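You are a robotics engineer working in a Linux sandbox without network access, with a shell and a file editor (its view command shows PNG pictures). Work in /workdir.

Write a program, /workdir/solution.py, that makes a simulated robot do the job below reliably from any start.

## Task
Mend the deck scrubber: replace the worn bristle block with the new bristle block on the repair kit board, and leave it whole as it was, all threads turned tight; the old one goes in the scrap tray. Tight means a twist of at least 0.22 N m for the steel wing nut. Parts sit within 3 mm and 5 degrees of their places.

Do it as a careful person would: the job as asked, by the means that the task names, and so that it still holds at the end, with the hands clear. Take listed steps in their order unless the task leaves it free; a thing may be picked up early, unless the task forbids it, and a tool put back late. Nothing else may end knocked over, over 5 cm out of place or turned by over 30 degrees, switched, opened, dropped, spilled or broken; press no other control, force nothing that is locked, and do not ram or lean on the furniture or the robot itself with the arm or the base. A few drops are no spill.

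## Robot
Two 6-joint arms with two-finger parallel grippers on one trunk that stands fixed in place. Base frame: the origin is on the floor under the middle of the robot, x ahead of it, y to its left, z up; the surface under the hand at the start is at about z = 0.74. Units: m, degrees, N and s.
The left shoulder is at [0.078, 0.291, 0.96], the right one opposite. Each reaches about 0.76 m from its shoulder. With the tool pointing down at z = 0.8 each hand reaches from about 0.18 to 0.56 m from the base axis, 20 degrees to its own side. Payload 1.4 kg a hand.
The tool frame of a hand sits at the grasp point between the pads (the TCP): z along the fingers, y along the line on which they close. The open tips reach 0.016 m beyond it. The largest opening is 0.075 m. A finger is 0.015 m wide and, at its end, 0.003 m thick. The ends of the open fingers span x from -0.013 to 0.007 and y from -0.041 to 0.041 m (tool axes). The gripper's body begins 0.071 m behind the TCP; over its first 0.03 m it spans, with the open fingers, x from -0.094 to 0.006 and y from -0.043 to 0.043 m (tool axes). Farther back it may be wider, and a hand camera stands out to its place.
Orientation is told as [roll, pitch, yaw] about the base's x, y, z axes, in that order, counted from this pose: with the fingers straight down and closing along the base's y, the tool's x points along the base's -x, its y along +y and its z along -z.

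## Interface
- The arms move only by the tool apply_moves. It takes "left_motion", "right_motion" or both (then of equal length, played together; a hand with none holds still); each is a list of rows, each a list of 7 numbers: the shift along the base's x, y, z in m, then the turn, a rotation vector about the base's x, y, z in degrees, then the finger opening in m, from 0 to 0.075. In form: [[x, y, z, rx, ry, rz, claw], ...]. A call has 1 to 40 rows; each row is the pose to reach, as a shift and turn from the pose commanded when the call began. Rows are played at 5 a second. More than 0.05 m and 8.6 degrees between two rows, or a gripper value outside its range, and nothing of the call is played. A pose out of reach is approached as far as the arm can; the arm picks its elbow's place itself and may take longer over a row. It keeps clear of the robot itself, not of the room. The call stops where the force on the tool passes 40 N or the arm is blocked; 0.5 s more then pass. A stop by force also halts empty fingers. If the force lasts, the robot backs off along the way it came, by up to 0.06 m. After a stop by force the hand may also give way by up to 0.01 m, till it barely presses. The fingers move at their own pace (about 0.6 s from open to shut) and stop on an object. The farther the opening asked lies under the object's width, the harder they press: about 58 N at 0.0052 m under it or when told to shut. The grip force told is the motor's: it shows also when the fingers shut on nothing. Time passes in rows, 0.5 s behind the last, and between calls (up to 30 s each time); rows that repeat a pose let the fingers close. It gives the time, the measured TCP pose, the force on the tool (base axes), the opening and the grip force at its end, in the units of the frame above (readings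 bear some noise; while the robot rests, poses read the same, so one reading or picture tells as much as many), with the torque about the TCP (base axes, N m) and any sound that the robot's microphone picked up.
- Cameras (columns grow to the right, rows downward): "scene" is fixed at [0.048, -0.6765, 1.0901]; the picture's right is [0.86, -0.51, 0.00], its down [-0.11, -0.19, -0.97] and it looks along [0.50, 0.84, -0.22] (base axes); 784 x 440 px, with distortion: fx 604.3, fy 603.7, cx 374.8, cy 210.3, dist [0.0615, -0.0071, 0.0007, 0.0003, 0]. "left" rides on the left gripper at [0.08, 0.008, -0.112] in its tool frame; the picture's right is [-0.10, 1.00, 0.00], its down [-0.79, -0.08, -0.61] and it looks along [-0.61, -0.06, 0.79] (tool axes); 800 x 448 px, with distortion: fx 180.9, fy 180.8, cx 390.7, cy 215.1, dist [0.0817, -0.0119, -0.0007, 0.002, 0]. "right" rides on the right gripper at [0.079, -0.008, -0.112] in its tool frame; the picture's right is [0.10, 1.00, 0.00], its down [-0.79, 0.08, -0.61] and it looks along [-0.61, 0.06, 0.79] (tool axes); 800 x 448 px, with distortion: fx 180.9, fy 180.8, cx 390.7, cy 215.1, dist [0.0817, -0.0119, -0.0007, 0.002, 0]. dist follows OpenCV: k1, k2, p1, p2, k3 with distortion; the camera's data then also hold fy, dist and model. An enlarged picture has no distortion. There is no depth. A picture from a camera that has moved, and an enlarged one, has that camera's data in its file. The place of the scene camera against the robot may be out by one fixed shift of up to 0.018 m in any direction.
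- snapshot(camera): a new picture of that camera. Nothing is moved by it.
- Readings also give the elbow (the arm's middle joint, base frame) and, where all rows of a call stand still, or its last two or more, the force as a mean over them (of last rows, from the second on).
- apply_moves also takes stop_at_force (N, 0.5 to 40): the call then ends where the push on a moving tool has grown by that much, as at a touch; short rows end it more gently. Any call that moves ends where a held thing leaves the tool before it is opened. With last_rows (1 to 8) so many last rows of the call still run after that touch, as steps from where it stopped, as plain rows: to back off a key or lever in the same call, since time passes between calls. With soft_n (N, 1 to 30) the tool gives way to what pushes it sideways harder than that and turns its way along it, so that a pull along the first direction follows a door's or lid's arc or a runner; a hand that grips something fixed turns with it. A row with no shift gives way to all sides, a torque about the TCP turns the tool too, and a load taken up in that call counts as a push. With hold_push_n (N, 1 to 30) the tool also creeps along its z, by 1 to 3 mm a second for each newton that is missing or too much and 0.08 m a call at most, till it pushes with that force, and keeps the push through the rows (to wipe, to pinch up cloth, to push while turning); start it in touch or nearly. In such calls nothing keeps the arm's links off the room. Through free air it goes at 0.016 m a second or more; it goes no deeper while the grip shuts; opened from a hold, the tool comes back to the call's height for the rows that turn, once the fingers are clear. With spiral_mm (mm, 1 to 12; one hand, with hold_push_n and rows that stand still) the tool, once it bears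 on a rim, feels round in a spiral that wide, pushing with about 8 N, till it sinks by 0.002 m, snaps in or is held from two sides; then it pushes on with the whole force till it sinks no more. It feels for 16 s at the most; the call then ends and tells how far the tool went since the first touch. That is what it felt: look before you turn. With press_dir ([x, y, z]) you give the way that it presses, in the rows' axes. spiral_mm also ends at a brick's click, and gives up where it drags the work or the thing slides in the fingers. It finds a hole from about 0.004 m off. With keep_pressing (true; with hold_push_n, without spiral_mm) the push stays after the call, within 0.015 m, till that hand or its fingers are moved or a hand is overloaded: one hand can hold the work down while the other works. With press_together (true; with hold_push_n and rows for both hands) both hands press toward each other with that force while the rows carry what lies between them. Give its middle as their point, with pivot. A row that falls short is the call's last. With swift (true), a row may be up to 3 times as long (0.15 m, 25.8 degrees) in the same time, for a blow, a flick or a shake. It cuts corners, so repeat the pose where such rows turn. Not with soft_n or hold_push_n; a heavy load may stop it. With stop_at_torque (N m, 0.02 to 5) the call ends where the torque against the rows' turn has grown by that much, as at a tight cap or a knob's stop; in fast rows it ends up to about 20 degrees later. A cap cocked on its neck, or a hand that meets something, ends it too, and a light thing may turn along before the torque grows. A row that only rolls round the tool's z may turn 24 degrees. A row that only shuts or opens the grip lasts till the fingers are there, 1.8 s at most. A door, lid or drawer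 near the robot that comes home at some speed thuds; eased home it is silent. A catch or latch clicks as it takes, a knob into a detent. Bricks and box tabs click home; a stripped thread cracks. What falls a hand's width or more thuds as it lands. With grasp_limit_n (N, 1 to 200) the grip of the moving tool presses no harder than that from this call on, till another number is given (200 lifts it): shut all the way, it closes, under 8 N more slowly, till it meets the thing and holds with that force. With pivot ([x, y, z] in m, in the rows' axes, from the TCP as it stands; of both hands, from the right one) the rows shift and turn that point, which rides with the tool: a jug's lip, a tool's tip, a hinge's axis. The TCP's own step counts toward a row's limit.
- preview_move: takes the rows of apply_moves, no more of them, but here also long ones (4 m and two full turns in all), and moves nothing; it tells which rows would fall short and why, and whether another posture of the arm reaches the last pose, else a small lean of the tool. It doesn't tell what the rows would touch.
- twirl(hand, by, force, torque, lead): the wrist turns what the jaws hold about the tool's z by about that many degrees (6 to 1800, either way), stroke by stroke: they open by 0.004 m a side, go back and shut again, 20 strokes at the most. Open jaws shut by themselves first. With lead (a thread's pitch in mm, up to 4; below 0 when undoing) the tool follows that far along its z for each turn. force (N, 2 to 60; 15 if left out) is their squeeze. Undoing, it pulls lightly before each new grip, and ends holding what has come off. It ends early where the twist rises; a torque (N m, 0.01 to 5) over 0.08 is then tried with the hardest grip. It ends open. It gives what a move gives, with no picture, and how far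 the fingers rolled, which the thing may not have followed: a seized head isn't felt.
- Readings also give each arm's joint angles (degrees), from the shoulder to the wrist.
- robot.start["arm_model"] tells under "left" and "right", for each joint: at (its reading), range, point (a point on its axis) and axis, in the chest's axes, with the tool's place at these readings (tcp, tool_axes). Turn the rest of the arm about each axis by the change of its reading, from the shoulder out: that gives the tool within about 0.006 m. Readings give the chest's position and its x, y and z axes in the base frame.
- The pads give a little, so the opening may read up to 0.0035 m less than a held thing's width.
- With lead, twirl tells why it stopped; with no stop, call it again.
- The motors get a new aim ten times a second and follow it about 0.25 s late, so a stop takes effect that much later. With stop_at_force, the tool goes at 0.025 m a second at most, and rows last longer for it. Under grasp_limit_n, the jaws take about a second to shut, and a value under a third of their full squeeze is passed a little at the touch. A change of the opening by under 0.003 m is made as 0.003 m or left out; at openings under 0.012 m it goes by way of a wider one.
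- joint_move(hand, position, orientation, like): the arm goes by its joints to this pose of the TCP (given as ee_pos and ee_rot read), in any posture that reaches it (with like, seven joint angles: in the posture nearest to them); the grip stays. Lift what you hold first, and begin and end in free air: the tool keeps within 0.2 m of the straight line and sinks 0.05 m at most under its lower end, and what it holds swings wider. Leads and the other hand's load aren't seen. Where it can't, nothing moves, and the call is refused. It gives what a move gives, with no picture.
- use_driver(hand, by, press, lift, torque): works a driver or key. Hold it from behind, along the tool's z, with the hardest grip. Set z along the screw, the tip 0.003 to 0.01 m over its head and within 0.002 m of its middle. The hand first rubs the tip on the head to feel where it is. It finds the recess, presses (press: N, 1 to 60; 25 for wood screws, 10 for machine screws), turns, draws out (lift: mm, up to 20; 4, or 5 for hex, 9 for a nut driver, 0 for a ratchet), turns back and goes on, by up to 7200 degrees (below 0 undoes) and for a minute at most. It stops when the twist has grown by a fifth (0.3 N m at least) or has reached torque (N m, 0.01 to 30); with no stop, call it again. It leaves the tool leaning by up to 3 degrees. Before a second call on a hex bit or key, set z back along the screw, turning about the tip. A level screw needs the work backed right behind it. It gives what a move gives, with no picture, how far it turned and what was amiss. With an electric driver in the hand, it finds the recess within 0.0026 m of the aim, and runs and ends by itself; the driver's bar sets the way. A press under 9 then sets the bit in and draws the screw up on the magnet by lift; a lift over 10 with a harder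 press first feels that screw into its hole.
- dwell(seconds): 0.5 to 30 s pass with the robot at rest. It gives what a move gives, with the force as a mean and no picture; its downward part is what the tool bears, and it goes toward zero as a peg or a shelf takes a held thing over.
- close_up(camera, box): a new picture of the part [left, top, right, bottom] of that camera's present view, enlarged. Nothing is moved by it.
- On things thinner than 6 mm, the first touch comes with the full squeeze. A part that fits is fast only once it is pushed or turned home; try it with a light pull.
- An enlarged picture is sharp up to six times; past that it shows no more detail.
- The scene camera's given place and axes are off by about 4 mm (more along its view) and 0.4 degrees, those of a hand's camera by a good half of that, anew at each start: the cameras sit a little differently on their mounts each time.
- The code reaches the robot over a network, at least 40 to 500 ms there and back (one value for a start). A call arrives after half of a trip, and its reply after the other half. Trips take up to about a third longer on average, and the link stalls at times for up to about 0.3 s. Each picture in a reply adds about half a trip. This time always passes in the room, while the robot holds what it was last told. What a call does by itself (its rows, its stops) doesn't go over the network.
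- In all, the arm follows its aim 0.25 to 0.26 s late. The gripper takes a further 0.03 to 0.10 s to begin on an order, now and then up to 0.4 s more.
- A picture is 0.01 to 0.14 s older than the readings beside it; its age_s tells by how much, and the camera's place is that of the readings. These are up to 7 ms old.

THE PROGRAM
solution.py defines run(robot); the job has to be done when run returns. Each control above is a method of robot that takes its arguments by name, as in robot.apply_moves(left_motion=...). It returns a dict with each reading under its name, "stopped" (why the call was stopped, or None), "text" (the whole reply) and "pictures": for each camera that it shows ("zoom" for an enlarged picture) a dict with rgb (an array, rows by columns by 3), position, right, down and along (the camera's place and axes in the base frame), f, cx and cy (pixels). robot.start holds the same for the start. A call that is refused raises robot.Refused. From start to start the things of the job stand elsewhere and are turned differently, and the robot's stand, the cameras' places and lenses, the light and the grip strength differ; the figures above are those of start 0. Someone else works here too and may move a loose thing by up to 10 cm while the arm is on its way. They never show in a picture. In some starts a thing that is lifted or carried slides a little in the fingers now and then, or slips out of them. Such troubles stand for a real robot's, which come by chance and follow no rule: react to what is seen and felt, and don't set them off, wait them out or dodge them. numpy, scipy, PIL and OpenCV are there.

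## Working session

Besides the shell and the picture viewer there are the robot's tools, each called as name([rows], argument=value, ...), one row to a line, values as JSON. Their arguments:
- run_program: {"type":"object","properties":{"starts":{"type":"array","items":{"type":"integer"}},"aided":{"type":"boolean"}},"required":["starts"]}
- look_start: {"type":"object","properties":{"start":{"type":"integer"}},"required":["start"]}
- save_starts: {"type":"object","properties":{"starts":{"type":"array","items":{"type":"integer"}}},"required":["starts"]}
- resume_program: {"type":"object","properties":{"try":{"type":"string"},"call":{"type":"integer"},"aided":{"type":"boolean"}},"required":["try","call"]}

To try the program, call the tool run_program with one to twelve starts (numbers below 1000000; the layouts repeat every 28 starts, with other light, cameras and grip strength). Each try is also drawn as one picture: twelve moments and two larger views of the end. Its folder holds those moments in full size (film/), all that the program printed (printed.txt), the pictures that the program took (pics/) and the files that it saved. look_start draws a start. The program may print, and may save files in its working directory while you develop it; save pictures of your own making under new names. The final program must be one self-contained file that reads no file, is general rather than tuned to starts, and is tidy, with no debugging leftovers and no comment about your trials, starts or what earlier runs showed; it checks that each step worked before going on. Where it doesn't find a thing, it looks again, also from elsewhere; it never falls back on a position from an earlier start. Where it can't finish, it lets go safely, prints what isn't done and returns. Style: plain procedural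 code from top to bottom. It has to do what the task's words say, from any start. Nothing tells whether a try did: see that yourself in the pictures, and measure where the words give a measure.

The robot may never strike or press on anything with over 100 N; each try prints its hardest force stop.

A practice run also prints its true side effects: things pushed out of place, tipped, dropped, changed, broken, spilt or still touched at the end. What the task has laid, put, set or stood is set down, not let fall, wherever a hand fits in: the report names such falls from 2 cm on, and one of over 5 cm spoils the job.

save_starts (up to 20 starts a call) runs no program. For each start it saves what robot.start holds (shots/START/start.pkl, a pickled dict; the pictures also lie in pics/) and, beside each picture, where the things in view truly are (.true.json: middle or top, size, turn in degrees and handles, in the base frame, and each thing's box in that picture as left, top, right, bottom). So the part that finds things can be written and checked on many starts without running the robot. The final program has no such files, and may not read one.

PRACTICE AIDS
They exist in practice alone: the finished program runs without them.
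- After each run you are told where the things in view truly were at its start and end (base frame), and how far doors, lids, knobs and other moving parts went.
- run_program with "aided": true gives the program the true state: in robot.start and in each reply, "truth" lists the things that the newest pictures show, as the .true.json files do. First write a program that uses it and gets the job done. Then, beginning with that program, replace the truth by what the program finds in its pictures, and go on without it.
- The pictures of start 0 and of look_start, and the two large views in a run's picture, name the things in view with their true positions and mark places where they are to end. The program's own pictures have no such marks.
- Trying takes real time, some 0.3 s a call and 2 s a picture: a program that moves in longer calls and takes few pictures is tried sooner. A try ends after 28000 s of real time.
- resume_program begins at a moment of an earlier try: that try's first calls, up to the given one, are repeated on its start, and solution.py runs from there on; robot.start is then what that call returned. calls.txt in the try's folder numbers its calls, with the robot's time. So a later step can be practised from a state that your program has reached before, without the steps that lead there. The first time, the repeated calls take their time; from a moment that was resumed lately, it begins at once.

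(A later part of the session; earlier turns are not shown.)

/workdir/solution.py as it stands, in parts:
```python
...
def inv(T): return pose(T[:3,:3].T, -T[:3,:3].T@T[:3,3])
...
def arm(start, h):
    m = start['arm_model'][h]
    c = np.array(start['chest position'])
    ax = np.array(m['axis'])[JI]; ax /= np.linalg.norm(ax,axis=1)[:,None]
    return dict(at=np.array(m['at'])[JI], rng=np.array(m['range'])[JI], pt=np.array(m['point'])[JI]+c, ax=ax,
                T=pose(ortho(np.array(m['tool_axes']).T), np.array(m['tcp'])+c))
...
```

View /tmp/m.png

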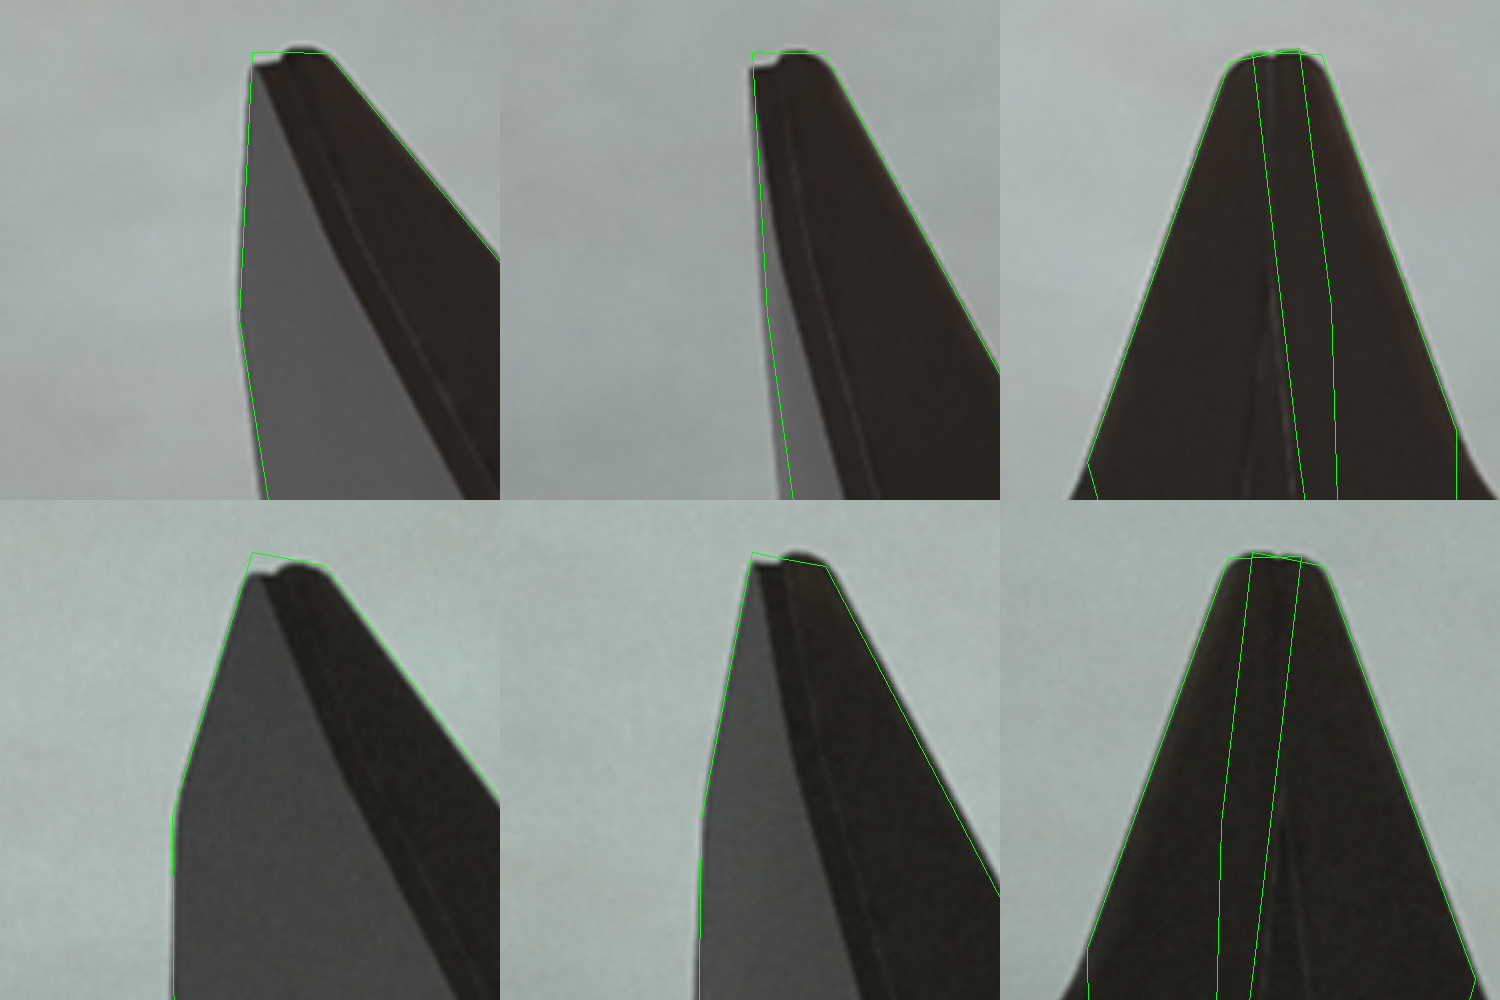

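```bash
mkdir -p /workdir/dev/s && cd /workdir/dev/s && cat > a_math.py <<'EOF'
from types import SimpleNamespace

import cv2
import numpy as np
from scipy.spatial import ConvexHull
from scipy.spatial.transform import Rotation


class Trouble(Exception):
    """A step did not work and cannot be put right."""


# ---------------------------------------------------------------- poses

DOWN = np.diag([-1.0, 1.0, -1.0])
FINGERTIP = (0, 0, 16)


def rotation(vector):
    return Rotation.from_rotvec(vector, degrees=True).as_matrix()


def rotation_vector(matrix):
    return Rotation.from_matrix(matrix).as_rotvec(degrees=True)


def pose(matrix=np.eye(3), point=(0, 0, 0)):
    result = np.eye(4)
    result[:3, :3], result[:3, 3] = matrix, point
    return result


def inverse(T):
    return pose(T[:3, :3].T, -T[:3, :3].T @ T[:3, 3])


def carry(T, points):
    return np.asarray(points, float) @ T[:3, :3].T + T[:3, 3]


def place(x=0, y=0, z=0, yaw=0):
    return pose(rotation([0, 0, yaw]), (x, y, z))


def twist(six):
    return pose(rotation(six[3:]), six[:3])


def untwist(T):
    return np.r_[T[:3, 3], rotation_vector(T[:3, :3])]


def difference(A, B):
    """Shift and turn that lead from pose A to pose B, in the outer frame."""
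    return np.r_[B[:3, 3] - A[:3, 3], rotation_vector(B[:3, :3] @ A[:3, :3].T)]


def moved(T, six):
    return pose(rotation(six[3:]) @ T[:3, :3], T[:3, 3] + six[:3])


def heading(T):
    return np.degrees(np.arctan2(T[1, 0], T[0, 0]))


def wrap(angle, period=360):
    return (angle + period / 2) % period - period / 2


def square(matrix):
    u, _, vt = np.linalg.svd(matrix)
    return u @ vt


def tool(point, yaw=0, lean=0, roll=0, at=FINGERTIP):
    """Tool pose with its point `at` on `point`; the fingers' fins face `yaw` and the tips lead by `lean`."""
    R = rotation([0, 0, yaw]) @ rotation([roll, 0, 0]) @ rotation([0, -lean, 0]) @ DOWN
    return pose(R, np.asarray(point, float) - R @ at)


# ---------------------------------------------------------------- arm kinematics

JOINTS = [0, 1, 3, 4, 5, 6]


def arm_model(start, name):
    model = start['arm_model'][name]
    chest = pose(square(np.array(start['chest axes']).T), np.array(start['chest position']) * 1000)
    axes = np.array(model['axis'])[JOINTS] @ chest[:3, :3].T
    return SimpleNamespace(
        rest=np.array(model['at'])[JOINTS], limits=np.array(model['range'])[JOINTS],
        points=carry(chest, np.array(model['point'])[JOINTS] * 1000), axes=axes / np.linalg.norm(axes, axis=1)[:, None],
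        tool=chest @ pose(square(np.array(model['tool_axes']).T), np.array(model['tcp']) * 1000))


def forward(arm, angles):
    """Tool pose at these joint angles, and its change per degree of each joint."""
    T, axes, points = np.eye(4), [], []
    for R, axis, point in zip(rotation(arm.axes * (angles - arm.rest)[:, None]), arm.axes, arm.points):
        axes.append(T[:3, :3] @ axis)
        points.append(carry(T, point))
        T = T @ pose(R, point - R @ point)
    T = T @ arm.tool
    return T, np.vstack([np.radians(np.cross(axes, T[:3, 3] - points)).T, np.transpose(axes)])


def backward(arm, goal, angles, margin=0):
    """Joint angles for a tool pose, and by how much they miss it."""
    weight = np.array([1, 1, 1, 3, 3, 3])
    for _ in range(40):
        T, J = forward(arm, angles)
        miss = difference(T, goal) * weight
        if np.linalg.norm(miss) < 0.01:
            break
        J = J * weight[:, None]
        step = np.linalg.solve(J.T @ J + 0.003 * np.eye(6), J.T @ miss)
        angles = np.clip(angles + step * min(1, 20 / np.abs(step).max()), *(arm.limits + [margin, -margin]).T)
    return angles, np.linalg.norm(miss)


EOF
cat > b_model.py <<'EOF'
# ---------------------------------------------------------------- shapes, as lists of convex solids

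def solid(points, colour='', edges=True):
    points = np.asarray(points, float)
    hull = ConvexHull(points)
    normals = hull.equations[:, :3]
    found = [(*np.delete(corners, k), i, j) for i, corners in enumerate(hull.simplices)
             for k, j in enumerate(hull.neighbors[i]) if j > i and normals[i] @ normals[j] < 0.99999]
    a, b, i, j = np.transpose(found)
    return SimpleNamespace(
        points=points, planes=np.unique(hull.equations.round(5) + 0.0, axis=0), colour=colour, edges=edges,
        a=points[a], b=points[b], left=normals[i], right=normals[j], sharp=(normals[i] * normals[j]).sum(1) < 0.85)


def prism(outline, bottom, top, colour='', edges=True):
    return solid([(x, y, z) for z in (bottom, top) for x, y in outline], colour, edges)


def cuboid(x0, x1, y0, y1, bottom, top, colour='', edges=True):
    return prism([(x0, y0), (x1, y0), (x1, y1), (x0, y1)], bottom, top, colour, edges)


def post(y, rings, colour=''):
    turns = np.arange(20) * np.pi / 10
    return solid([(r * np.cos(t), y + r * np.sin(t), z) for r, z in rings for t in turns], colour)


def mirrored(half, y=0):
    return [(x, y + side * width) for x, width in half for side in (-1, 1)]


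def block_shape(colour, bristles, height):
    """Origin under the middle of the flange; x points to the end that goes in first."""
    tufts = [(x, y, z) for z, half in ((23.85, [(-19, 15.5), (38, 15.5)]), (height, [(-20.5, 17.5), (39.5, 17.5)]))
             for x, y in mirrored(half)]
    return [prism(mirrored([(-40, 21.5), (37, 21.5), (40, 18.5)]), 0, 5.6, colour),
            cuboid(-20.2, 38.9, -16.45, 16.45, 5.6, 23.85, colour), solid(tufts, bristles, False)]


def finger_shape(opening, margin=0.0):
    """Both fingers in the tool frame: their ends alone, or with a margin the whole gripper as a screen."""
    end = [(6.3, 0.33, 15.6), (6.3, 1.4, 16.1), (6.3, 3, 15.6), (-5.7, 0.33, 15.6), (-5.7, 3, 15.6),
           (6.5, 2.1, -10), (6.5, 7.4, -10), (-32, 2.1, -10), (-32, 4.1, -10)]
    root = end[5:] + [(7, 4, -71), (7, 23, -55), (-95, 4, -71), (-75, 21, -55)]
    pad = np.array([(x, y, z) for x in (-1, 1) for y in (-1, 1) for z in (-1, 1)]) * margin
    pieces = [(np.array(piece)[:, None] + pad).reshape(-1, 3) for piece in ([end, root] if margin else [end])]
    return [solid((piece + (0, opening / 2, 0)) * (1, side, 1), 'dark', not margin) for piece in pieces for side in (-1, 1)]


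PLATE_TOP, BAR_SEAT, BAR_THICK, STUD_TOP, PIN_Y = 11.8, 17.5, 10.95, 40.0, 113.0
SLOTS, SEATED_X, TRAY = (-84, -28, 28, 84), 34.0, (29, 235)
NUT_SEAT = BAR_SEAT + BAR_THICK

HOLDER = [cuboid(-35.9, 77.8, -122, 122, 0, PLATE_TOP), cuboid(74, 78.7, -122, 122, PLATE_TOP, 21.5),
          post(0, [(3, PLATE_TOP), (3, STUD_TOP)])]
HOLDER += [post(y, [(3, PLATE_TOP), (3, 31.6), (1.9, 33.7)]) for y in (-PIN_Y, PIN_Y)]
HOLDER += [prism(mirrored(half, y), bottom, top) for y in (-112, -56, 0, 56, 112) for half, bottom, top in (
    ([(21.1, 7.6), (25, 9.7), (74, 9.7)], 18.7, 21.45), ([(14.1, 2.8), (18.3, 5.8), (74, 5.8)], PLATE_TOP, 18.7))]
BOARD = [cuboid(-91.1, 118.2, -310, 310, -9, 0, 'wood'), cuboid(-47, 105, 174, 296, 0, 29, 'orange', False)]
BOARD += [cuboid(x, x + a, side * 123.65 + side * b, side * 131.2, 0, 5.9) for side in (-1, 1)
          for x, a, b in ((-45, 7.55, -23.85), (-45, 31.4, 0), (87.85, -7.55, -23.85), (87.85, -31.4, 0))]
BAR = [cuboid(-11, 11, -122, 122, 0, BAR_THICK, 'red')]
NUT = [post(0, [(8.5, 0), (8.5, 10.5)])]
NUT += [solid([(x, side * r, z) for x in (-2.25, 2.25) for r, z in ((7.5, 2), (7.5, 10.5), (12.5, 21), (20, 21), (18, 3.5))])
        for side in (-1, 1)]
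NEW_BLOCK, WORN_BLOCK = block_shape('blue', 'gold', 53.5), block_shape('grey', 'black', 35.5)


EOF
cat > c_vision.py <<'EOF'
# ---------------------------------------------------------------- fitting shapes to a picture
# A scene is a list of (shape, pose in the camera's frame).

WORK_VIEW, TIP_VIEW = [220, 70, 560, 260], [315, 150, 465, 234]
HUES = dict(red=(358, 12, 0.22, 1.1), orange=(21, 11, 0.42, 1.1), gold=(43, 12, 0.55, 1.1),
            blue=(216, 16, 0.38, 1.1), wood=(38, 24, 0.06, 0.48))


def project(view, points):
    depth = np.maximum(points[..., 2], 0.1)
    x, y = points[..., 0] / depth, points[..., 1] / depth
    if 'dist' in view:
        k1, k2, p1, p2, k3 = view['dist']
        r2 = x * x + y * y
        gain = 1 + r2 * (k1 + r2 * (k2 + r2 * k3))
        x, y = x * gain + 2 * p1 * x * y + p2 * (r2 + 2 * x * x), y * gain + p1 * (r2 + 2 * y * y) + 2 * p2 * x * y
        x = np.where(r2 > 5.5, 1e3, x)
    return np.stack([view['cx'] + view['f'] * x, view['cy'] + view.get('fy', view['f']) * y], -1)


def camera_pose(view):
    return pose(square(np.array([view['right'], view['down'], view['along']]).T), np.array(view['position']) * 1000)


def in_picture(view, points, border=4):
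    pixels, (height, width) = project(view, points), view['rgb'].shape[:2]
    return (points[..., 2] > 20) & (pixels >= border).all(-1) & (pixels < (width - border, height - border)).all(-1)


def tint(view, colour):
    """How much each pixel looks like this colour, from 0 to 1."""
    if 'hsv' not in view:
        view['hsv'] = cv2.cvtColor(cv2.GaussianBlur(view['rgb'].astype(np.float32) / 255, (0, 0), 0.8), cv2.COLOR_RGB2HSV)
    if colour not in view:
        hue, saturation, value = cv2.split(view['hsv'])
        middle, width, low, high = HUES[colour]
        ramps = ((width - np.abs(wrap(hue - middle))) / 6, (saturation - low) / 0.1, (high - saturation) / 0.1, (value - 0.12) / 0.06)
        view[colour] = np.clip(np.array(ramps) + 0.5, 0, 1).prod(0)
    return view[colour]


def lookup(image, pixels):
    u, v = np.rint(pixels[..., 0]).astype(int), np.rint(pixels[..., 1]).astype(int)
    height, width = image.shape
    return np.where((u >= 0) & (u < width) & (v >= 0) & (v < height), image[v.clip(0, height - 1), u.clip(0, width - 1)], 0)


def trace(scene, rays, shrink=0.0):
    """Depth (in ray lengths) and colour of the first solid on each ray from the camera."""
    depth, colour = np.full(len(rays), np.inf), np.full(len(rays), '', 'U8')
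    for shape, T in scene:
        eye, local = inverse(T)[:3, 3], rays @ T[:3, :3]
        for body in shape:
            slope = body.planes[:, :3] @ local.T
            cut = -(body.planes[:, :3] @ eye + body.planes[:, 3] + shrink)[:, None] / np.where(slope == 0, 1e-12, slope)
            enter, leave = np.where(slope < 0, cut, 0).max(0), np.where(slope >= 0, cut, np.inf).min(0)
            hit = (enter < leave) & (enter < depth)
            depth[hit], colour[hit] = enter[hit], body.colour
    return depth, colour


def outline(view, shape, T, screens, gap=6):
    """Points along the visible edges of a shape, and the edges' directions, in the shape's frame."""
    eye, starts, ends = inverse(T)[:3, 3], [], []
    for body in shape:
        if body.edges:
            left, right = ((body.left * (eye - body.a)).sum(1) > 0), ((body.right * (eye - body.a)).sum(1) > 0)
            drawn = (left != right) | (left & right & body.sharp)
            starts.append(body.a[drawn])
            ends.append(body.b[drawn])
    starts, along = np.vstack(starts), np.vstack(ends) - np.vstack(starts)
    lengths = np.linalg.norm(along, axis=1)
    counts = np.maximum(1, lengths * view['f'] / np.linalg.norm(starts + along / 2 - eye, axis=1).clip(100) / gap).astype(int)
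    edge = np.repeat(np.arange(len(counts)), counts)
    share = (np.arange(len(edge)) - (np.cumsum(counts) - counts)[edge] + 0.5) / counts[edge]
    points = starts[edge] + along[edge] * share[:, None]
    seen = in_picture(view, carry(T, points))
    seen[seen] = trace([(shape, T)] + screens, carry(T, points[seen]), 0.2)[0] >= 1
    return points[seen], (along / lengths[:, None])[edge[seen]]


def nearest_edges(view, T, points, directions, reach):
    """For each outline point: the picture's edge across from it, the direction across, and a weight."""
    if 'smooth' not in view:
        view['smooth'] = cv2.GaussianBlur(np.sqrt(view['rgb'].astype(np.float32) / 255), (0, 0), 0.7)
    pixels = project(view, carry(T, points))
    along = project(view, carry(T, points + 0.1 * directions)) - pixels
    along /= np.linalg.norm(along, axis=1)[:, None] + 1e-12
    across = along[:, ::-1] * (-1, 1)
    steps = np.arange(-reach - 1.5, reach + 1.51, 0.5)
    grid = pixels[:, None] + steps[:, None] * across[:, None]
    profile = sum(cv2.remap(view['smooth'], (grid + k * along[:, None]).astype(np.float32), None, cv2.INTER_LINEAR,
                            borderMode=cv2.BORDER_REPLICATE) for k in range(-2, 3))
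    change, steps = (profile[:, 4:] - profile[:, :-4]) / 10, steps[3:-3]
    grey = change.mean(-1)
    strength = np.sqrt(grey ** 2 + 3 * ((change - grey[..., None]) ** 2).sum(-1))
    before, peak, after = strength[:, :-2], strength[:, 1:-1], strength[:, 2:]
    merit = np.where((peak >= before) & (peak > after), peak * np.exp(-0.5 * (steps / (0.6 * reach)) ** 2), 0)
    best = np.arange(len(points)), merit.argmax(1)
    before, peak, after = before[best], peak[best], after[best]
    offset = steps[best[1]] + 0.5 * np.clip(0.5 * (before - after) / np.minimum(before - 2 * peak + after, -1e-9), -1, 1)
    return pixels + offset[:, None] * across, across, (merit[best] > 0) * np.clip((peak - 0.004) / 0.03, 0, 1)


def fit(view, shape, T, screens, reaches=(8, 5, 3, 2), spread=(20, 20, 20, 10, 10, 10)):
    """Pull a shape onto the picture's edges; `spread` is how far (mm, degrees) it may be from T in its own axes.

    Gives the pose, the share of the visible outline that lies on edges, and the length of that outline in points."""
    first, stiffness = T, np.diag(1 / np.square(spread, dtype=float))
    for reach in reaches:
        points, directions = outline(view, shape, T, screens)
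        if len(points) < 8:
            return first, 0.0, 0
        found, across, weight = nearest_edges(view, T, points, directions, reach)
        for power in (1, 1, 2, 2):
            misses = [((project(view, carry(T @ twist(step), points)) - found) * across).sum(1)
                      for step in np.eye(7, 6, -1) * 0.01]
            J = (np.array(misses[1:]) - misses[0]).T / 0.01
            trust = weight / (1 + (misses[0] / (0.25 * reach)) ** 2) ** power
            T = T @ twist(-np.linalg.solve(J.T @ (J * trust[:, None]) + stiffness,
                                           J.T @ (trust * misses[0]) + stiffness @ untwist(inverse(first) @ T)))
    return T, np.mean(np.minimum(2 * weight, 1) * np.exp(-0.5 * (misses[0] / 0.7) ** 2)), len(points)


def colour_patches(view, scene, step=8):
    """Rays through the coloured parts of a scene, by colour."""
    height, width = view['rgb'].shape[:2]
    u, v = np.meshgrid(np.arange(step / 2, width, step), np.arange(step / 2, height, step))
    rays = np.stack([(u.ravel() - view['cx']) / view['f'], (v.ravel() - view['cy']) / view['f'], np.ones(u.size)], 1)
    colours = trace(scene, rays)[1]
    patches = {colour: rays[colours == colour] for colour in ('red', 'blue', 'gold', 'orange')}
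    return {colour: patch[::1 + len(patch) // 90] for colour, patch in patches.items() if len(patch) >= 5}


def swing_onto_colours(view, scene, span):
    """The small turn of the camera that lays the scene's colours best onto the picture's."""
    patches, R = colour_patches(view, scene), np.eye(3)
    for reach, roll in ((span, 0.7 * span), (span / 6, 0.3 * span)):
        grid = np.linspace(-reach, reach, 19)
        turns = np.stack(np.meshgrid(grid, grid, np.linspace(-roll, roll, 5)), -1).reshape(-1, 3)
        tried = rotation(turns) @ R
        score = sum(lookup(tint(view, colour), project(view, rays @ tried.transpose(0, 2, 1))).mean(1)
                    for colour, rays in patches.items())
        R = tried[(score - 0.002 * np.linalg.norm(turns, axis=1)).argmax()]
    return pose(R)


def transformed(shape, T):
    return [solid(carry(T, body.points), body.colour, body.edges) for body in shape]


EOF
cat > d_arm.py <<'EOF'
# ---------------------------------------------------------------- the hands: where they truly are, and moving them
# All goals are true tool poses in the holder's frame. Each hand learns from its own camera by how much its joints
# read wrong and where the holder stands (its `belief`: six joint offsets, then the holder's x, y, z and yaw).

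def read_pose(reply, name):
    R = Rotation.from_euler('xyz', reply[name + '_ee_rot'], degrees=True).as_matrix() @ DOWN
    return pose(R, np.array(reply[name + '_ee_pos']) * 1000)


def new_hand(job, name, holder):
    hand = SimpleNamespace(name=name, job=job, arm=arm_model(job.reply, name), command=read_pose(job.reply, name), claw=75.0,
                           belief=np.r_[np.zeros(6), holder], doubt=np.diag(np.square([1.5] * 3 + [3] * 3 + [20, 20, 5, 4])),
                           trim=np.zeros(6), mount=None)
    hand.goal, hand.last_seen = true_pose(hand), angles(hand)
    return hand


def angles(hand):
    return np.array(hand.job.reply[hand.name + '_joint angles'])[JOINTS]


def opening(hand):
    return hand.job.reply[hand.name + '_gripper_width'] * 1000


def true_pose(hand, belief=None):
    belief = hand.belief if belief is None else belief
    error = inverse(forward(hand.arm, angles(hand))[0]) @ forward(hand.arm, angles(hand) + belief[:6])[0]
    return inverse(place(*belief[6:])) @ read_pose(hand.job.reply, hand.name) @ error


def rows_through(hand, goals, step, turn):
    """Rows that lead through the goals in steps of at most `step` mm and `turn` degrees."""
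    joints, last, rows = angles(hand) + hand.belief[:6], hand.command, []
    for goal in goals:
        wanted = place(*hand.belief[6:]) @ goal
        joints = backward(hand.arm, wanted, joints)[0]
        target = moved(wanted @ inverse(forward(hand.arm, joints)[0]) @ forward(hand.arm, joints - hand.belief[:6])[0], hand.trim)
        leg = difference(last, target)
        count = int(max(1, np.ceil(np.linalg.norm(leg[:3]) / step - 0.05), np.ceil(np.linalg.norm(leg[3:]) / turn - 0.05)))
        rows += [moved(last, leg * (k + 1) / count) for k in range(count)]
        last = target
    hand.goal = goals[-1]
    return rows


def play(motions, **options):
    """Play lists of commanded poses, one list per hand. Tells why the robot stopped early, if it did."""
    job, count = motions[0][0].job, max(len(rows) for _, rows in motions)
    for first in range(0, count, 40):
        for hand, rows in motions:
            part = [rows[min(k, len(rows) - 1)] for k in range(first, min(first + 40, count))]
            options[hand.name + '_motion'] = [
                [*map(float, difference(hand.command, row) / (1000, 1000, 1000, 1, 1, 1)), float(hand.claw) / 1000] for row in part]
            hand.command = part[-1]
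        job.reply = job.robot.apply_moves(**options)
        if job.reply['stopped']:
            for hand, _ in motions:
                hand.command, hand.goal, hand.trim = read_pose(job.reply, hand.name), true_pose(hand), np.zeros(6)
            return job.reply['stopped']
    return None


def move(hand, *goals, step=10, turn=6, **options):
    return play([(hand, rows_through(hand, goals, step, turn))], **options)


def travel(hand, *goals):
    hand.trim = np.zeros(6)
    return move(hand, *goals, step=35, turn=8)


def jaws(hand, claw, **options):
    hand.claw = claw
    play([(hand, [hand.command] * 3)], **options)
    return opening(hand)


def settle(hand, within=0.6, axes=(1, 1, 1), tries=6):
    """Creep up on the last goal, which the soft joints miss by some millimetres. Tells how far off it still is."""
    for attempt in range(tries + 1):
        miss = difference(true_pose(hand), hand.goal) * np.r_[axes, 1, 1, 1]
        if np.linalg.norm(miss[:3]) < within or attempt == tries:
            return np.linalg.norm(miss[:3])
        hand.trim += 0.35 * (miss.reshape(2, 3) @ place(*hand.belief[6:])[:3, :3].T).ravel()
        move(hand, hand.goal)


def picture(hand, box=WORK_VIEW):
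    return dict(hand.job.robot.close_up(camera=hand.name, box=box)['pictures']['zoom'])


def calibrate(hand):
    """Find the open fingertips in the hand's picture, which tells how the camera sits on its mount."""
    view, shape = picture(hand, TIP_VIEW), finger_shape(75)
    given = inverse(camera_pose(view)) @ read_pose(hand.job.reply, hand.name)
    fits = [fit(view, shape, given @ place(x, y), [], (14, 8, 5, 3, 2), (4, 4, 4, 0.1, 0.1, 0.1))
            for x in (-3, 0, 3) for y in (-3, 0, 3)]
    hand.mount, score, _ = max(fits, key=lambda found: found[1])
    note('mount', hand.name, untwist(inverse(given) @ hand.mount), score)
    return score > 0.3


def screens(hand, view, without=()):
    """Everything that may hide something from this hand's camera."""
    job = hand.job
    parts = [(part.shape, view['frame'] @ part.pose) for name, part in job.parts.items() if name not in without]
    return parts + [(finger_shape(opening(hand), 1.5), hand.mount)]


def look(hand, span=0):
    """Take a picture and bring the hand's belief into line with how the holder shows in it."""
    job, view = hand.job, picture(hand)
    view['frame'] = expected = hand.mount @ inverse(true_pose(hand))
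    fixed = [name for name, part in job.parts.items() if part.fixed]
    shape = [body for name in fixed for body in transformed(job.parts[name].shape, job.parts[name].pose)]
    starts = [expected]
    if span:
        swung = swing_onto_colours(view, screens(hand, view), span) @ expected
        starts = [swung @ place(y=y) for y in (0, -5, 5, -10, 10)]
    fits = []
    for view['frame'] in starts:
        fits.append(fit(view, shape, view['frame'], screens(hand, view, fixed), (14, 10, 7, 5, 3, 2) if span else (8, 5, 3, 2)))
    view['frame'], view['score'], count = max(fits, key=lambda found: found[1])
    seen = inverse(view['frame']) @ hand.mount
    note('look', hand.name, difference(true_pose(hand), seen), [round(f[1], 2) for f in fits], count)
    learn(hand, seen)
    record(hand, view)
    return view


def learn(hand, seen):
    """One step of a Kalman filter, from a tool pose that was seen."""
    hand.doubt += np.diag(np.r_[0.15 + 0.01 * np.abs(angles(hand) - hand.last_seen), np.zeros(4)] ** 2)
    hand.last_seen, before = angles(hand), hand.belief
    for _ in range(3):
        now = true_pose(hand)
        J = np.array([difference(now, true_pose(hand, hand.belief + step)) for step in np.eye(10) * 0.01]).T / 0.01
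        gain = hand.doubt @ J.T @ np.linalg.inv(J @ hand.doubt @ J.T + np.diag([0.1 ** 2] * 6))
        hand.belief = before + gain @ (difference(now, seen) + J @ (hand.belief - before))
    hand.doubt = hand.doubt - gain @ J @ hand.doubt


EOF
cat > x_dbg.py <<'EOF'
import pickle
np.set_printoptions(precision=2, suppress=True, linewidth=170)
LOG = []
def note(*a):
    print(*[(round(float(v), 2) if isinstance(v, (float, np.floating)) else v) for v in a])
def draw(view, scene, scale=1):
    im = cv2.resize(view['rgb'][..., ::-1], None, fx=scale, fy=scale, interpolation=cv2.INTER_CUBIC)
    for i, (shape, T) in enumerate(scene):
        if not any(b.edges for b in shape): continue
        P, _ = outline(view, shape, T, scene[:i] + scene[i + 1:], gap=3)
        col = [(0, 255, 0), (255, 255, 0), (255, 0, 255), (0, 255, 255)][i % 4]
        for u, v in (project(view, carry(T, P)) + 0.5) * scale - 0.5:
            im[int(round(v)):int(round(v)) + scale, int(round(u)):int(round(u)) + scale] = col
    return im
def record(hand, view, tag=''):
    job = hand.job
    ok, jpg = cv2.imencode('.png', view['rgb'])
    LOG.append(dict(tag=tag, hand=hand.name, png=jpg, view={k: view[k] for k in ('f', 'cx', 'cy', 'frame', 'score', 'position', 'right', 'down', 'along') if k in view}, mount=hand.mount, w=opening(hand),
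                    parts={k: (p.pose.copy(), p.fixed) for k, p in job.parts.items()}, t=job.reply['time'], belief=hand.belief.copy()))
def dump():
    pickle.dump(LOG, open('log.pkl', 'wb'))
def shot(hand, tag, box=WORK_VIEW):
    v = picture(hand, box); v['frame'] = hand.mount @ inverse(true_pose(hand))
    cv2.imwrite(f'v{len(LOG):03d}_{tag}.png', v['rgb'][..., ::-1]); record(hand, v, tag); return v
def scene_shot(job, P, w, tag):
    if not hasattr(job, 'sc'): job.sc = job.robot.snapshot(camera='scene')['pictures']['scene']
    c = carry(inverse(camera_pose(job.sc)) @ job.TH, P); u, v = project(job.sc, c); k = job.sc['f'] * w / c[2] / 2
    r = job.robot.close_up(camera='scene', box=[int(x) for x in (max(0, u - k), max(0, v - k * .56), min(784, u + k), min(440, v + k * .56))])
    job.n = getattr(job, 'n', 0) + 1
    cv2.imwrite(f's{job.n:03d}_{tag}.png', r['pictures']['zoom']['rgb'][..., ::-1]); return r
def truth(job, name, cam='scene'):
    r = job.robot.snapshot(camera=cam)
    return [(carry(inverse(job.TH), np.array(t['centre']) * 1000), t['yaw'], t.get('size')) for t in r['truth'] if t['name'] == name]
def show(hand, tag=''):
    r = hand.job.reply; n = hand.name; R = place(*hand.belief[6:])[:3, :3]
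    note(tag, 't', r['time'], 'tip', carry(true_pose(hand), FINGERTIP), 'lag', R.T @ difference(read_pose(r, n), hand.command)[:3], 'F', R.T @ r[n + '_ft_force'], 'M', R.T @ r[n + '_moment'], 'w', opening(hand), r[n + '_finger_force'], r['stopped'] or '', r.get('sound') or '')
def part(shape, T, fixed=True):
    return SimpleNamespace(shape=shape, pose=T, fixed=fixed)
def begin(robot, hands=('left', 'right')):
    job = SimpleNamespace(robot=robot, reply=robot.start)
    b = [t for t in robot.start['truth'] if t['name'] == 'clamp bar'][0]
    holder = np.r_[np.array(b['centre'][:2]) * 1000, 749, b['yaw'] + 90]; job.TH = place(*holder)
    job.parts = dict(holder=part(HOLDER, place()), board=part(BOARD, place(), False), bar=part(BAR, place(z=BAR_SEAT)), nut=part(NUT, place(z=NUT_SEAT), False))
    for y in SLOTS: job.parts['worn' if y == -28 else y] = part(WORN_BLOCK if y == -28 else NEW_BLOCK, place(SEATED_X, y, PLATE_TOP))
    job.left, job.right = new_hand(job, 'left', holder), new_hand(job, 'right', holder)
    for h, sg in ((job.left, 1), (job.right, -1)):
        h.park = inverse(job.TH) @ tool((300, 330 * sg, 950), 0, 10); travel(h, h.park)
    for h, sg in ((job.right, -1), (job.left, 1)):
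        if h.name not in hands: continue
        travel(h, tool((-63, 150 * sg, 195), 0, 25)); calibrate(h)
        travel(h, tool((-40, 40 * sg, 110), 0, 20)); look(h, 7); look(h)
        if sg < 0: travel(h, h.park)
    return job
def keep(job):
    pickle.dump(state_of(job), open('state.pkl', 'wb'))
EOF
cat > e7.py <<'EOF'
def run(robot):
    job = begin(robot, ('left',)); L = job.left
    travel(L, tool((-10, 0, 90), -90, 10)); look(L); jaws(L, 0)
    move(L, tool((-10, 0, 70), -90, 10)); look(L); note(settle(L)); look(L)
    shot(L, 'nut', [330, 130, 460, 203])
    for yaw, lean in ((-45, 10), (-20, 30), (0, 45), (30, 30), (-45, 30), (-90, 30), (-120, 10)):
        travel(L, tool((-25, 0, 70), yaw, lean)); look(L); note(settle(L)); look(L); shot(L, 'nut', [330, 130, 460, 203])
    dump()
EOF
cat > mk.sh <<'EOF'
#!/bin/bash
cd /workdir/dev/s; cat a_math.py b_model.py c_vision.py d_arm.py $(ls e_*.py f_*.py 2>/dev/null) x_dbg.py "$@" > /workdir/solution.py; python3 -m py_compile /workdir/solution.py
EOF
chmod +x mk.sh; ./mk.sh e7.py
```

```text
(no output)
```

run_program(starts=[0,3], aided=true)

```text
start 0: the program ran to its end; ended at 79 s after 82 calls; force stops 0; side effects: none; picture: runs/011_start0/film.png
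truly, at the start (base frame, m): bristle block middle [0.51, 0.134, 0.787], turned -90.0 degrees; bristle block middle [0.51, 0.078, 0.787], turned -90.0 degrees; bristle block middle [0.542, -0.215, 0.775], turned 134.0 degrees; bristle block middle [0.51, -0.034, 0.787], turned -90.0 degrees; clamp bar middle [0.476, 0.05, 0.772], turned -90.0 degrees; steel wing nut middle [0.476, 0.05, 0.788], turned -90.0 degrees; worn bristle block middle [0.51, 0.022, 0.778], turned -90.0 degrees; scrap top [0.505, 0.285, 0.753], turned -90.0 degrees; scrubber holder middle [0.497, 0.05, 0.769], turned -90.0 degrees; repair kit board middle [0.49, 0.05, 0.747], turned -90.0 degrees; scrap tray middle [0.505, 0.285, 0.763], turned -90.0 degrees
truly, at the end (base frame, m): bristle block middle [0.51, 0.134, 0.787], turned -90.0 degrees; bristle block middle [0.51, 0.078, 0.787], turned -90.0 degrees; bristle block middle [0.542, -0.215, 0.775], turned 134.0 degrees; bristle block middle [0.51, -0.034, 0.787], turned -90.0 degrees; clamp bar middle [0.476, 0.05, 0.772], turned -90.0 degrees; steel wing nut middle [0.476, 0.05, 0.788], turned -90.0 degrees; worn bristle block middle [0.51, 0.022, 0.778], turned -90.0 degrees; scrap top [0.505, 0.285, 0.753], turned -90.0 degrees; scrubber holder middle [0.497, 0.05, 0.769], turned -90.0 degrees; repair kit board middle [0.49, 0.05, 0.747], turned -90.0 degrees; scrap tray middle [0.505, 0.285, 0.763], turned -90.0 degrees; blue work t-shirt middle [0.457, -0.553, 0.784], its own corners (two of the hem, then the upper outer ends) [[0.466, -0.647, 0.743], [0.439, -0.543, 0.742], [0.586, -0.634, 0.752], [0.398, -0.622, 0.741]], the middle of its top edge [0.49, -0.443, 0.745], 12% lying open
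mount left [-2.69 -1.33  1.83  0.16  0.   -0.11] 0.33
look left [ 0.33  0.17 -0.18  0.86 -0.34 -0.55] [np.float64(0.69), np.float64(0.66), np.float64(0.71), np.float64(0.47), np.float64(0.47)] 712
look left [ 0.06 -0.11  0.2   0.04  0.07  0.03] [np.float64(0.68)] 759
look left [ 1.2   1.32 -0.16  0.04 -0.03  0.39] [np.float64(0.69)] 540
look left [-0.73  0.04 -0.43 -0.11  0.11 -0.2 ] [np.float64(0.67)] 449
2.28
look left [ 0.24 -0.18 -0.47 -0.32  0.11  0.03] [np.float64(0.67)] 454
look left [ 0.04  0.08 -0.86  0.22 -0.16 -0.  ] [np.float64(0.77)] 693
0.94
look left [-0.9  -0.88  0.1   0.03 -0.47 -0.2 ] [np.float64(0.76)] 626
look left [ 2.41  0.66  0.84 -0.17  0.63 -0.19] [np.float64(0.7)] 824
0.55
look left [-0.4  -0.76  0.31 -0.05  0.03 -0.08] [np.float64(0.71)] 836
look left [-0.43 -0.04 -0.37  0.19  0.39 -0.16] [np.float64(0.7)] 892
0.47
look left [ 0.87  1.03  0.38 -0.12  0.06  0.07] [np.float64(0.75)] 824
look left [-0.06 -2.34 -0.05  0.08 -0.11 -0.09] [np.float64(0.63)] 906
0.69
look left [-0.14  0.29  0.04  0.07 -0.07  0.12] [np.float64(0.66)] 890
look left [-0.01  0.03 -0.47  0.12 -0.49  0.26] [np.float64(0.75)] 756
0.53
look left [-0.97 -0.61  0.11 -0.08 -0.51 -0.21] [np.float64(0.73)] 719
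look left [ 0.44 -0.13  0.29 -0.18  0.3   0.21] [np.float64(0.69)] 517
1.63
look left [ 0.87  1.39  0.08 -0.05 -0.12  0.26] [np.float64(0.7)] 520
look left [ 0.69 -1.07  1.44  0.43  0.47 -0.25] [np.float64(0.72)] 391
0.9
look left [-0.06  0.72 -0.32  0.11  0.3   0.02] [np.float64(0.72)] 400

start 3: the program ran to its end; ended at 76 s after 84 calls; force stops 0; side effects: none; picture: runs/011_start3/film.png
truly, at the start (base frame, m): bristle block middle [0.407, 0.102, 0.787], turned -45.0 degrees; bristle block middle [0.447, 0.062, 0.787], turned -45.0 degrees; bristle block middle [0.623, -0.164, 0.775], turned 2.0 degrees; bristle block middle [0.526, -0.017, 0.787], turned -45.0 degrees; clamp bar middle [0.443, 0.018, 0.772], turned -45.0 degrees; steel wing nut middle [0.443, 0.018, 0.788], turned -45.0 degrees; worn bristle block middle [0.486, 0.022, 0.778], turned -45.0 degrees; scrap top [0.297, 0.205, 0.753], turned -45.0 degrees; scrap tray middle [0.297, 0.205, 0.763], turned -45.0 degrees; scrubber holder middle [0.458, 0.034, 0.769], turned -45.0 degrees; repair kit board middle [0.453, 0.028, 0.747], turned -45.0 degrees
truly, at the end (base frame, m): bristle block middle [0.407, 0.102, 0.787], turned -45.0 degrees; bristle block middle [0.447, 0.062, 0.787], turned -45.0 degrees; bristle block middle [0.623, -0.164, 0.775], turned 2.0 degrees; bristle block middle [0.526, -0.017, 0.787], turned -45.0 degrees; clamp bar middle [0.443, 0.018, 0.772], turned -45.0 degrees; steel wing nut middle [0.443, 0.018, 0.788], turned -45.0 degrees; worn bristle block middle [0.486, 0.022, 0.778], turned -45.0 degrees; scrap top [0.297, 0.205, 0.753], turned -45.0 degrees; repair kit board middle [0.453, 0.028, 0.747], turned -45.0 degrees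; scrubber holder middle [0.458, 0.034, 0.769], turned -45.0 degrees; scrap tray middle [0.297, 0.205, 0.763], turned -45.0 degrees
mount left [ 0.89 -0.98 -3.3  -0.01  0.04 -0.  ] 0.37
look left [ 2.11 -2.    0.05 -1.51 -1.84  2.69] [np.float64(0.67), np.float64(0.58), np.float64(0.65), np.float64(0.45), np.float64(0.44)] 789
look left [-0.6  -0.04 -0.41  0.   -0.45  0.02] [np.float64(0.66)] 828
look left [-0.77 -0.18  0.49  0.66  0.24  0.  ] [np.float64(0.33)] 546
look left [ 2.59  0.21 -3.37 -1.21  2.58  0.  ] [np.float64(0.34)] 460
0.24
look left [-0.05 -1.43 -1.31  1.07  0.39 -0.57] [np.float64(0.37)] 480
look left [-2.27 -0.56  1.79 -0.63 -1.88  0.22] [np.float64(0.57)] 578
1.46
look left [-2.28  2.1   2.63 -0.99 -1.21 -0.41] [np.float64(0.61)] 576
look left [ 1.83 -2.14 -2.24  1.07  0.73  0.44] [np.float64(0.55)] 944
0.46
look left [ 1.7  -0.15 -0.65  0.13  0.08  0.07] [np.float64(0.6)] 928
look left [ 4.67 -5.33  0.86  1.2   2.22  1.91] [np.float64(0.27)] 871
0.74
look left [-1.9  -6.    2.47  1.31  0.54  1.75] [np.float64(0.29)] 803
look left [ 1.15  4.54 -0.46 -0.31 -1.51 -2.59] [np.float64(0.46)] 884
7.53
look left [-2.24  0.17 -1.79 -0.07 -2.47 -0.24] [np.float64(0.68)] 887
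look left [ 7.49 -1.54  1.51 -0.93  6.51 -1.22] [np.float64(0.17)] 486
3.38
look left [ 2.55  0.97  8.29  0.17  5.61 -0.64] [np.float64(0.24)] 590
look left [ -2.51 -16.74  24.65  13.26  -7.65  -2.38] [np.float64(0.31)] 298
2.91
look left [-0.15 -0.19  0.4  -0.42 -0.11  0.33] [np.float64(0.09)] 505
look left [ 0.53  0.18  0.68  0.64 -0.07 -0.6 ] [np.float64(0.32)] 394
1.2
look left [ 0.49  0.64  1.72  0.24  0.07 -0.26] [np.float64(0.18)] 374
```

```bash
cd /workdir/dev/s && cat > pre.py <<'EOF'
import glob, sys, time, json
for f in ['a_math.py','b_model.py','c_vision.py','d_arm.py']+sorted(glob.glob('/workdir/dev/s/[ef]_*.py'))+['x_dbg.py']:
    exec(open(f if f[0]=='/' else '/workdir/dev/s/'+f).read())
def load(run):
    log=pickle.load(open(glob.glob(f'/workdir/runs/{run}/log.pkl')[0],'rb'))
    return log
def view_of(e):
    v=dict(e['view']); v['rgb']=cv2.imdecode(e['png'],1); return v
def shape_of(k):
    return dict(holder=HOLDER,board=BOARD,bar=BAR,nut=NUT,worn=WORN_BLOCK).get(k,NEW_BLOCK)
def scene_of(e,frame=None):
    frame=e['view']['frame'] if frame is None else frame
    return [(shape_of(k),frame@p[0]) for k,p in e['parts'].items()]+[(finger_shape(e['w'],1.5),e['mount'])]
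def sheet(ims,cols,out='/tmp/m.png',width=None):
    ims=list(ims)
    if width: ims=[cv2.resize(i,(width,int(i.shape[0]*width/i.shape[1])),interpolation=cv2.INTER_AREA) for i in ims]
    while len(ims)%cols: ims.append(np.zeros_like(ims[0]))
    cv2.imwrite(out,np.vstack([np.hstack(ims[i:i+cols]) for i in range(0,len(ims),cols)]))
def label(im,t):
    im=np.ascontiguousarray(im); cv2.putText(im,str(t),(3,16),0,0.55,(0,0,0),3); cv2.putText(im,str(t),(3,16),0,0.55,(0,255,255),1); return im
EOF
cat > ov.py <<'EOF'
exec(open('/workdir/dev/s/pre.py').read())
log=load(sys.argv[1]); idx=[int(i) for i in sys.argv[2:]]
sheet([label(draw(view_of(log[i]),scene_of(log[i])),f"{i} {log[i]['hand']} {log[i]['tag']} t={log[i]['t']} {log[i]['view'].get('score',0):.2f}") for i in idx],2)
EOF
python3 ov.py 011_start3 1 2 4 10 14 15
```

```text
(no output)
```

View /tmp/m.png

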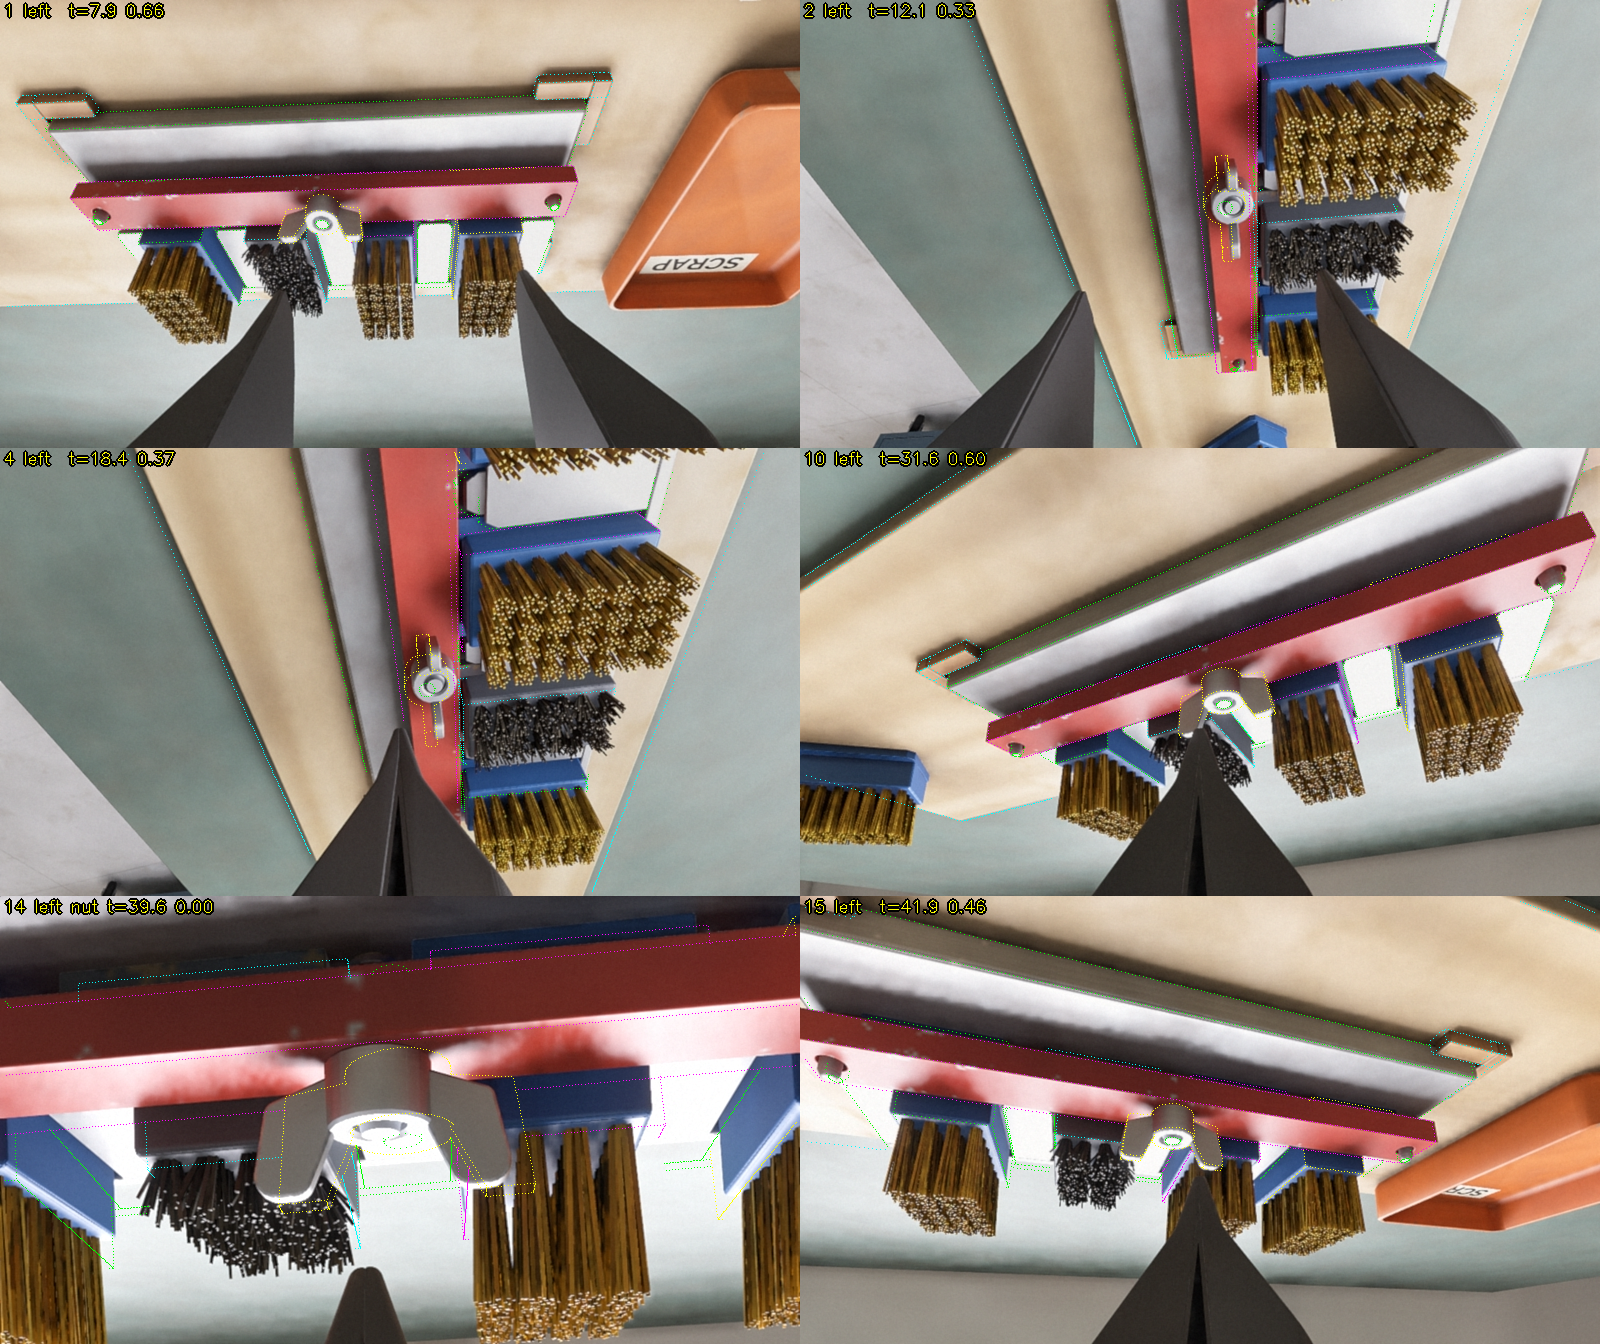

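```bash
cd /workdir/dev/s && cat > t1.py <<'EOF'
exec(open('pre.py').read())
for run,idx in (('011_start0',(1,2,7,10)),('011_start3',(1,10))):
  log=load(run)
  for i in idx:
    e=log[i]; v=view_of(e); u,w=np.meshgrid(np.arange(2,800,4),np.arange(2,448,4))
    rays=np.stack([(u.ravel()-v['cx'])/v['f'],(w.ravel()-v['cy'])/v['f'],np.ones(u.size)],1)
    d,c=trace(scene_of(e),rays); c[np.isinf(d)]='table'; px=np.sqrt(v['rgb'][w.ravel(),u.ravel()]/255)
    print(run,i,*[f"{k}:{np.median(px[c==k].mean(1)):.2f}{np.round(np.median(px[c==k]-px[c==k].mean(1)[:,None],0)*100).astype(int)}" for k in np.unique(c)])
EOF
python3 t1.py
```

```text
011_start0 1 :0.80[ 1  0 -1] black:0.47[1 0 0] blue:0.46[-7 -1  9] dark:0.49[ 1  0 -1] gold:0.50[  9   2 -10] grey:0.57[-1 -1  1] orange:0.72[ 19  -2 -16] red:0.70[14 -6 -7] table:0.81[-1  1  0] wood:0.86[ 6  0 -6]
011_start0 2 :0.74[1 0 0] black:0.46[ 2  0 -1] blue:0.54[-12  -1  13] dark:0.48[ 1  0 -1] gold:0.54[ 10   2 -13] grey:0.55[-1 -1  2] red:0.66[ 22  -9 -13] table:0.81[-1  1  0] wood:0.84[ 7  1 -8]
011_start0 7 :0.81[ 1  0 -1] black:0.43[ 1  0 -1] blue:0.41[-7 -1  8] dark:0.38[ 3  0 -2] gold:0.52[ 8  1 -9] grey:0.53[-1 -1  2] red:0.71[13 -6 -7] table:0.71[-1  2  0] wood:0.82[ 6  1 -7]
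011_start0 10 :0.73[ 1  0 -1] black:0.53[0 0 0] blue:0.41[-6 -2  8] dark:0.39[ 2  0 -2] gold:0.48[  9   1 -11] grey:0.56[-1 -1  1] red:0.57[16 -7 -9] table:0.74[-1  1  0] wood:0.85[ 6  0 -6]
011_start3 1 :0.80[1 0 0] black:0.49[1 0 0] blue:0.49[-7 -2  9] dark:0.50[ 1  0 -1] gold:0.53[ 8  1 -9] grey:0.59[-1 -1  1] orange:0.74[ 17  -2 -15] red:0.71[13 -6 -7] table:0.84[-1  1  0] wood:0.88[ 5  0 -5]
011_start3 10 :0.75[1 0 0] black:0.56[ 0 -1  0] blue:0.45[-7 -2  9] dark:0.40[ 2  0 -2] gold:0.51[  9   1 -10] grey:0.59[-1 -1  2] red:0.59[16 -7 -9] table:0.77[-1  1  0] wood:0.88[ 5  1 -5]
```

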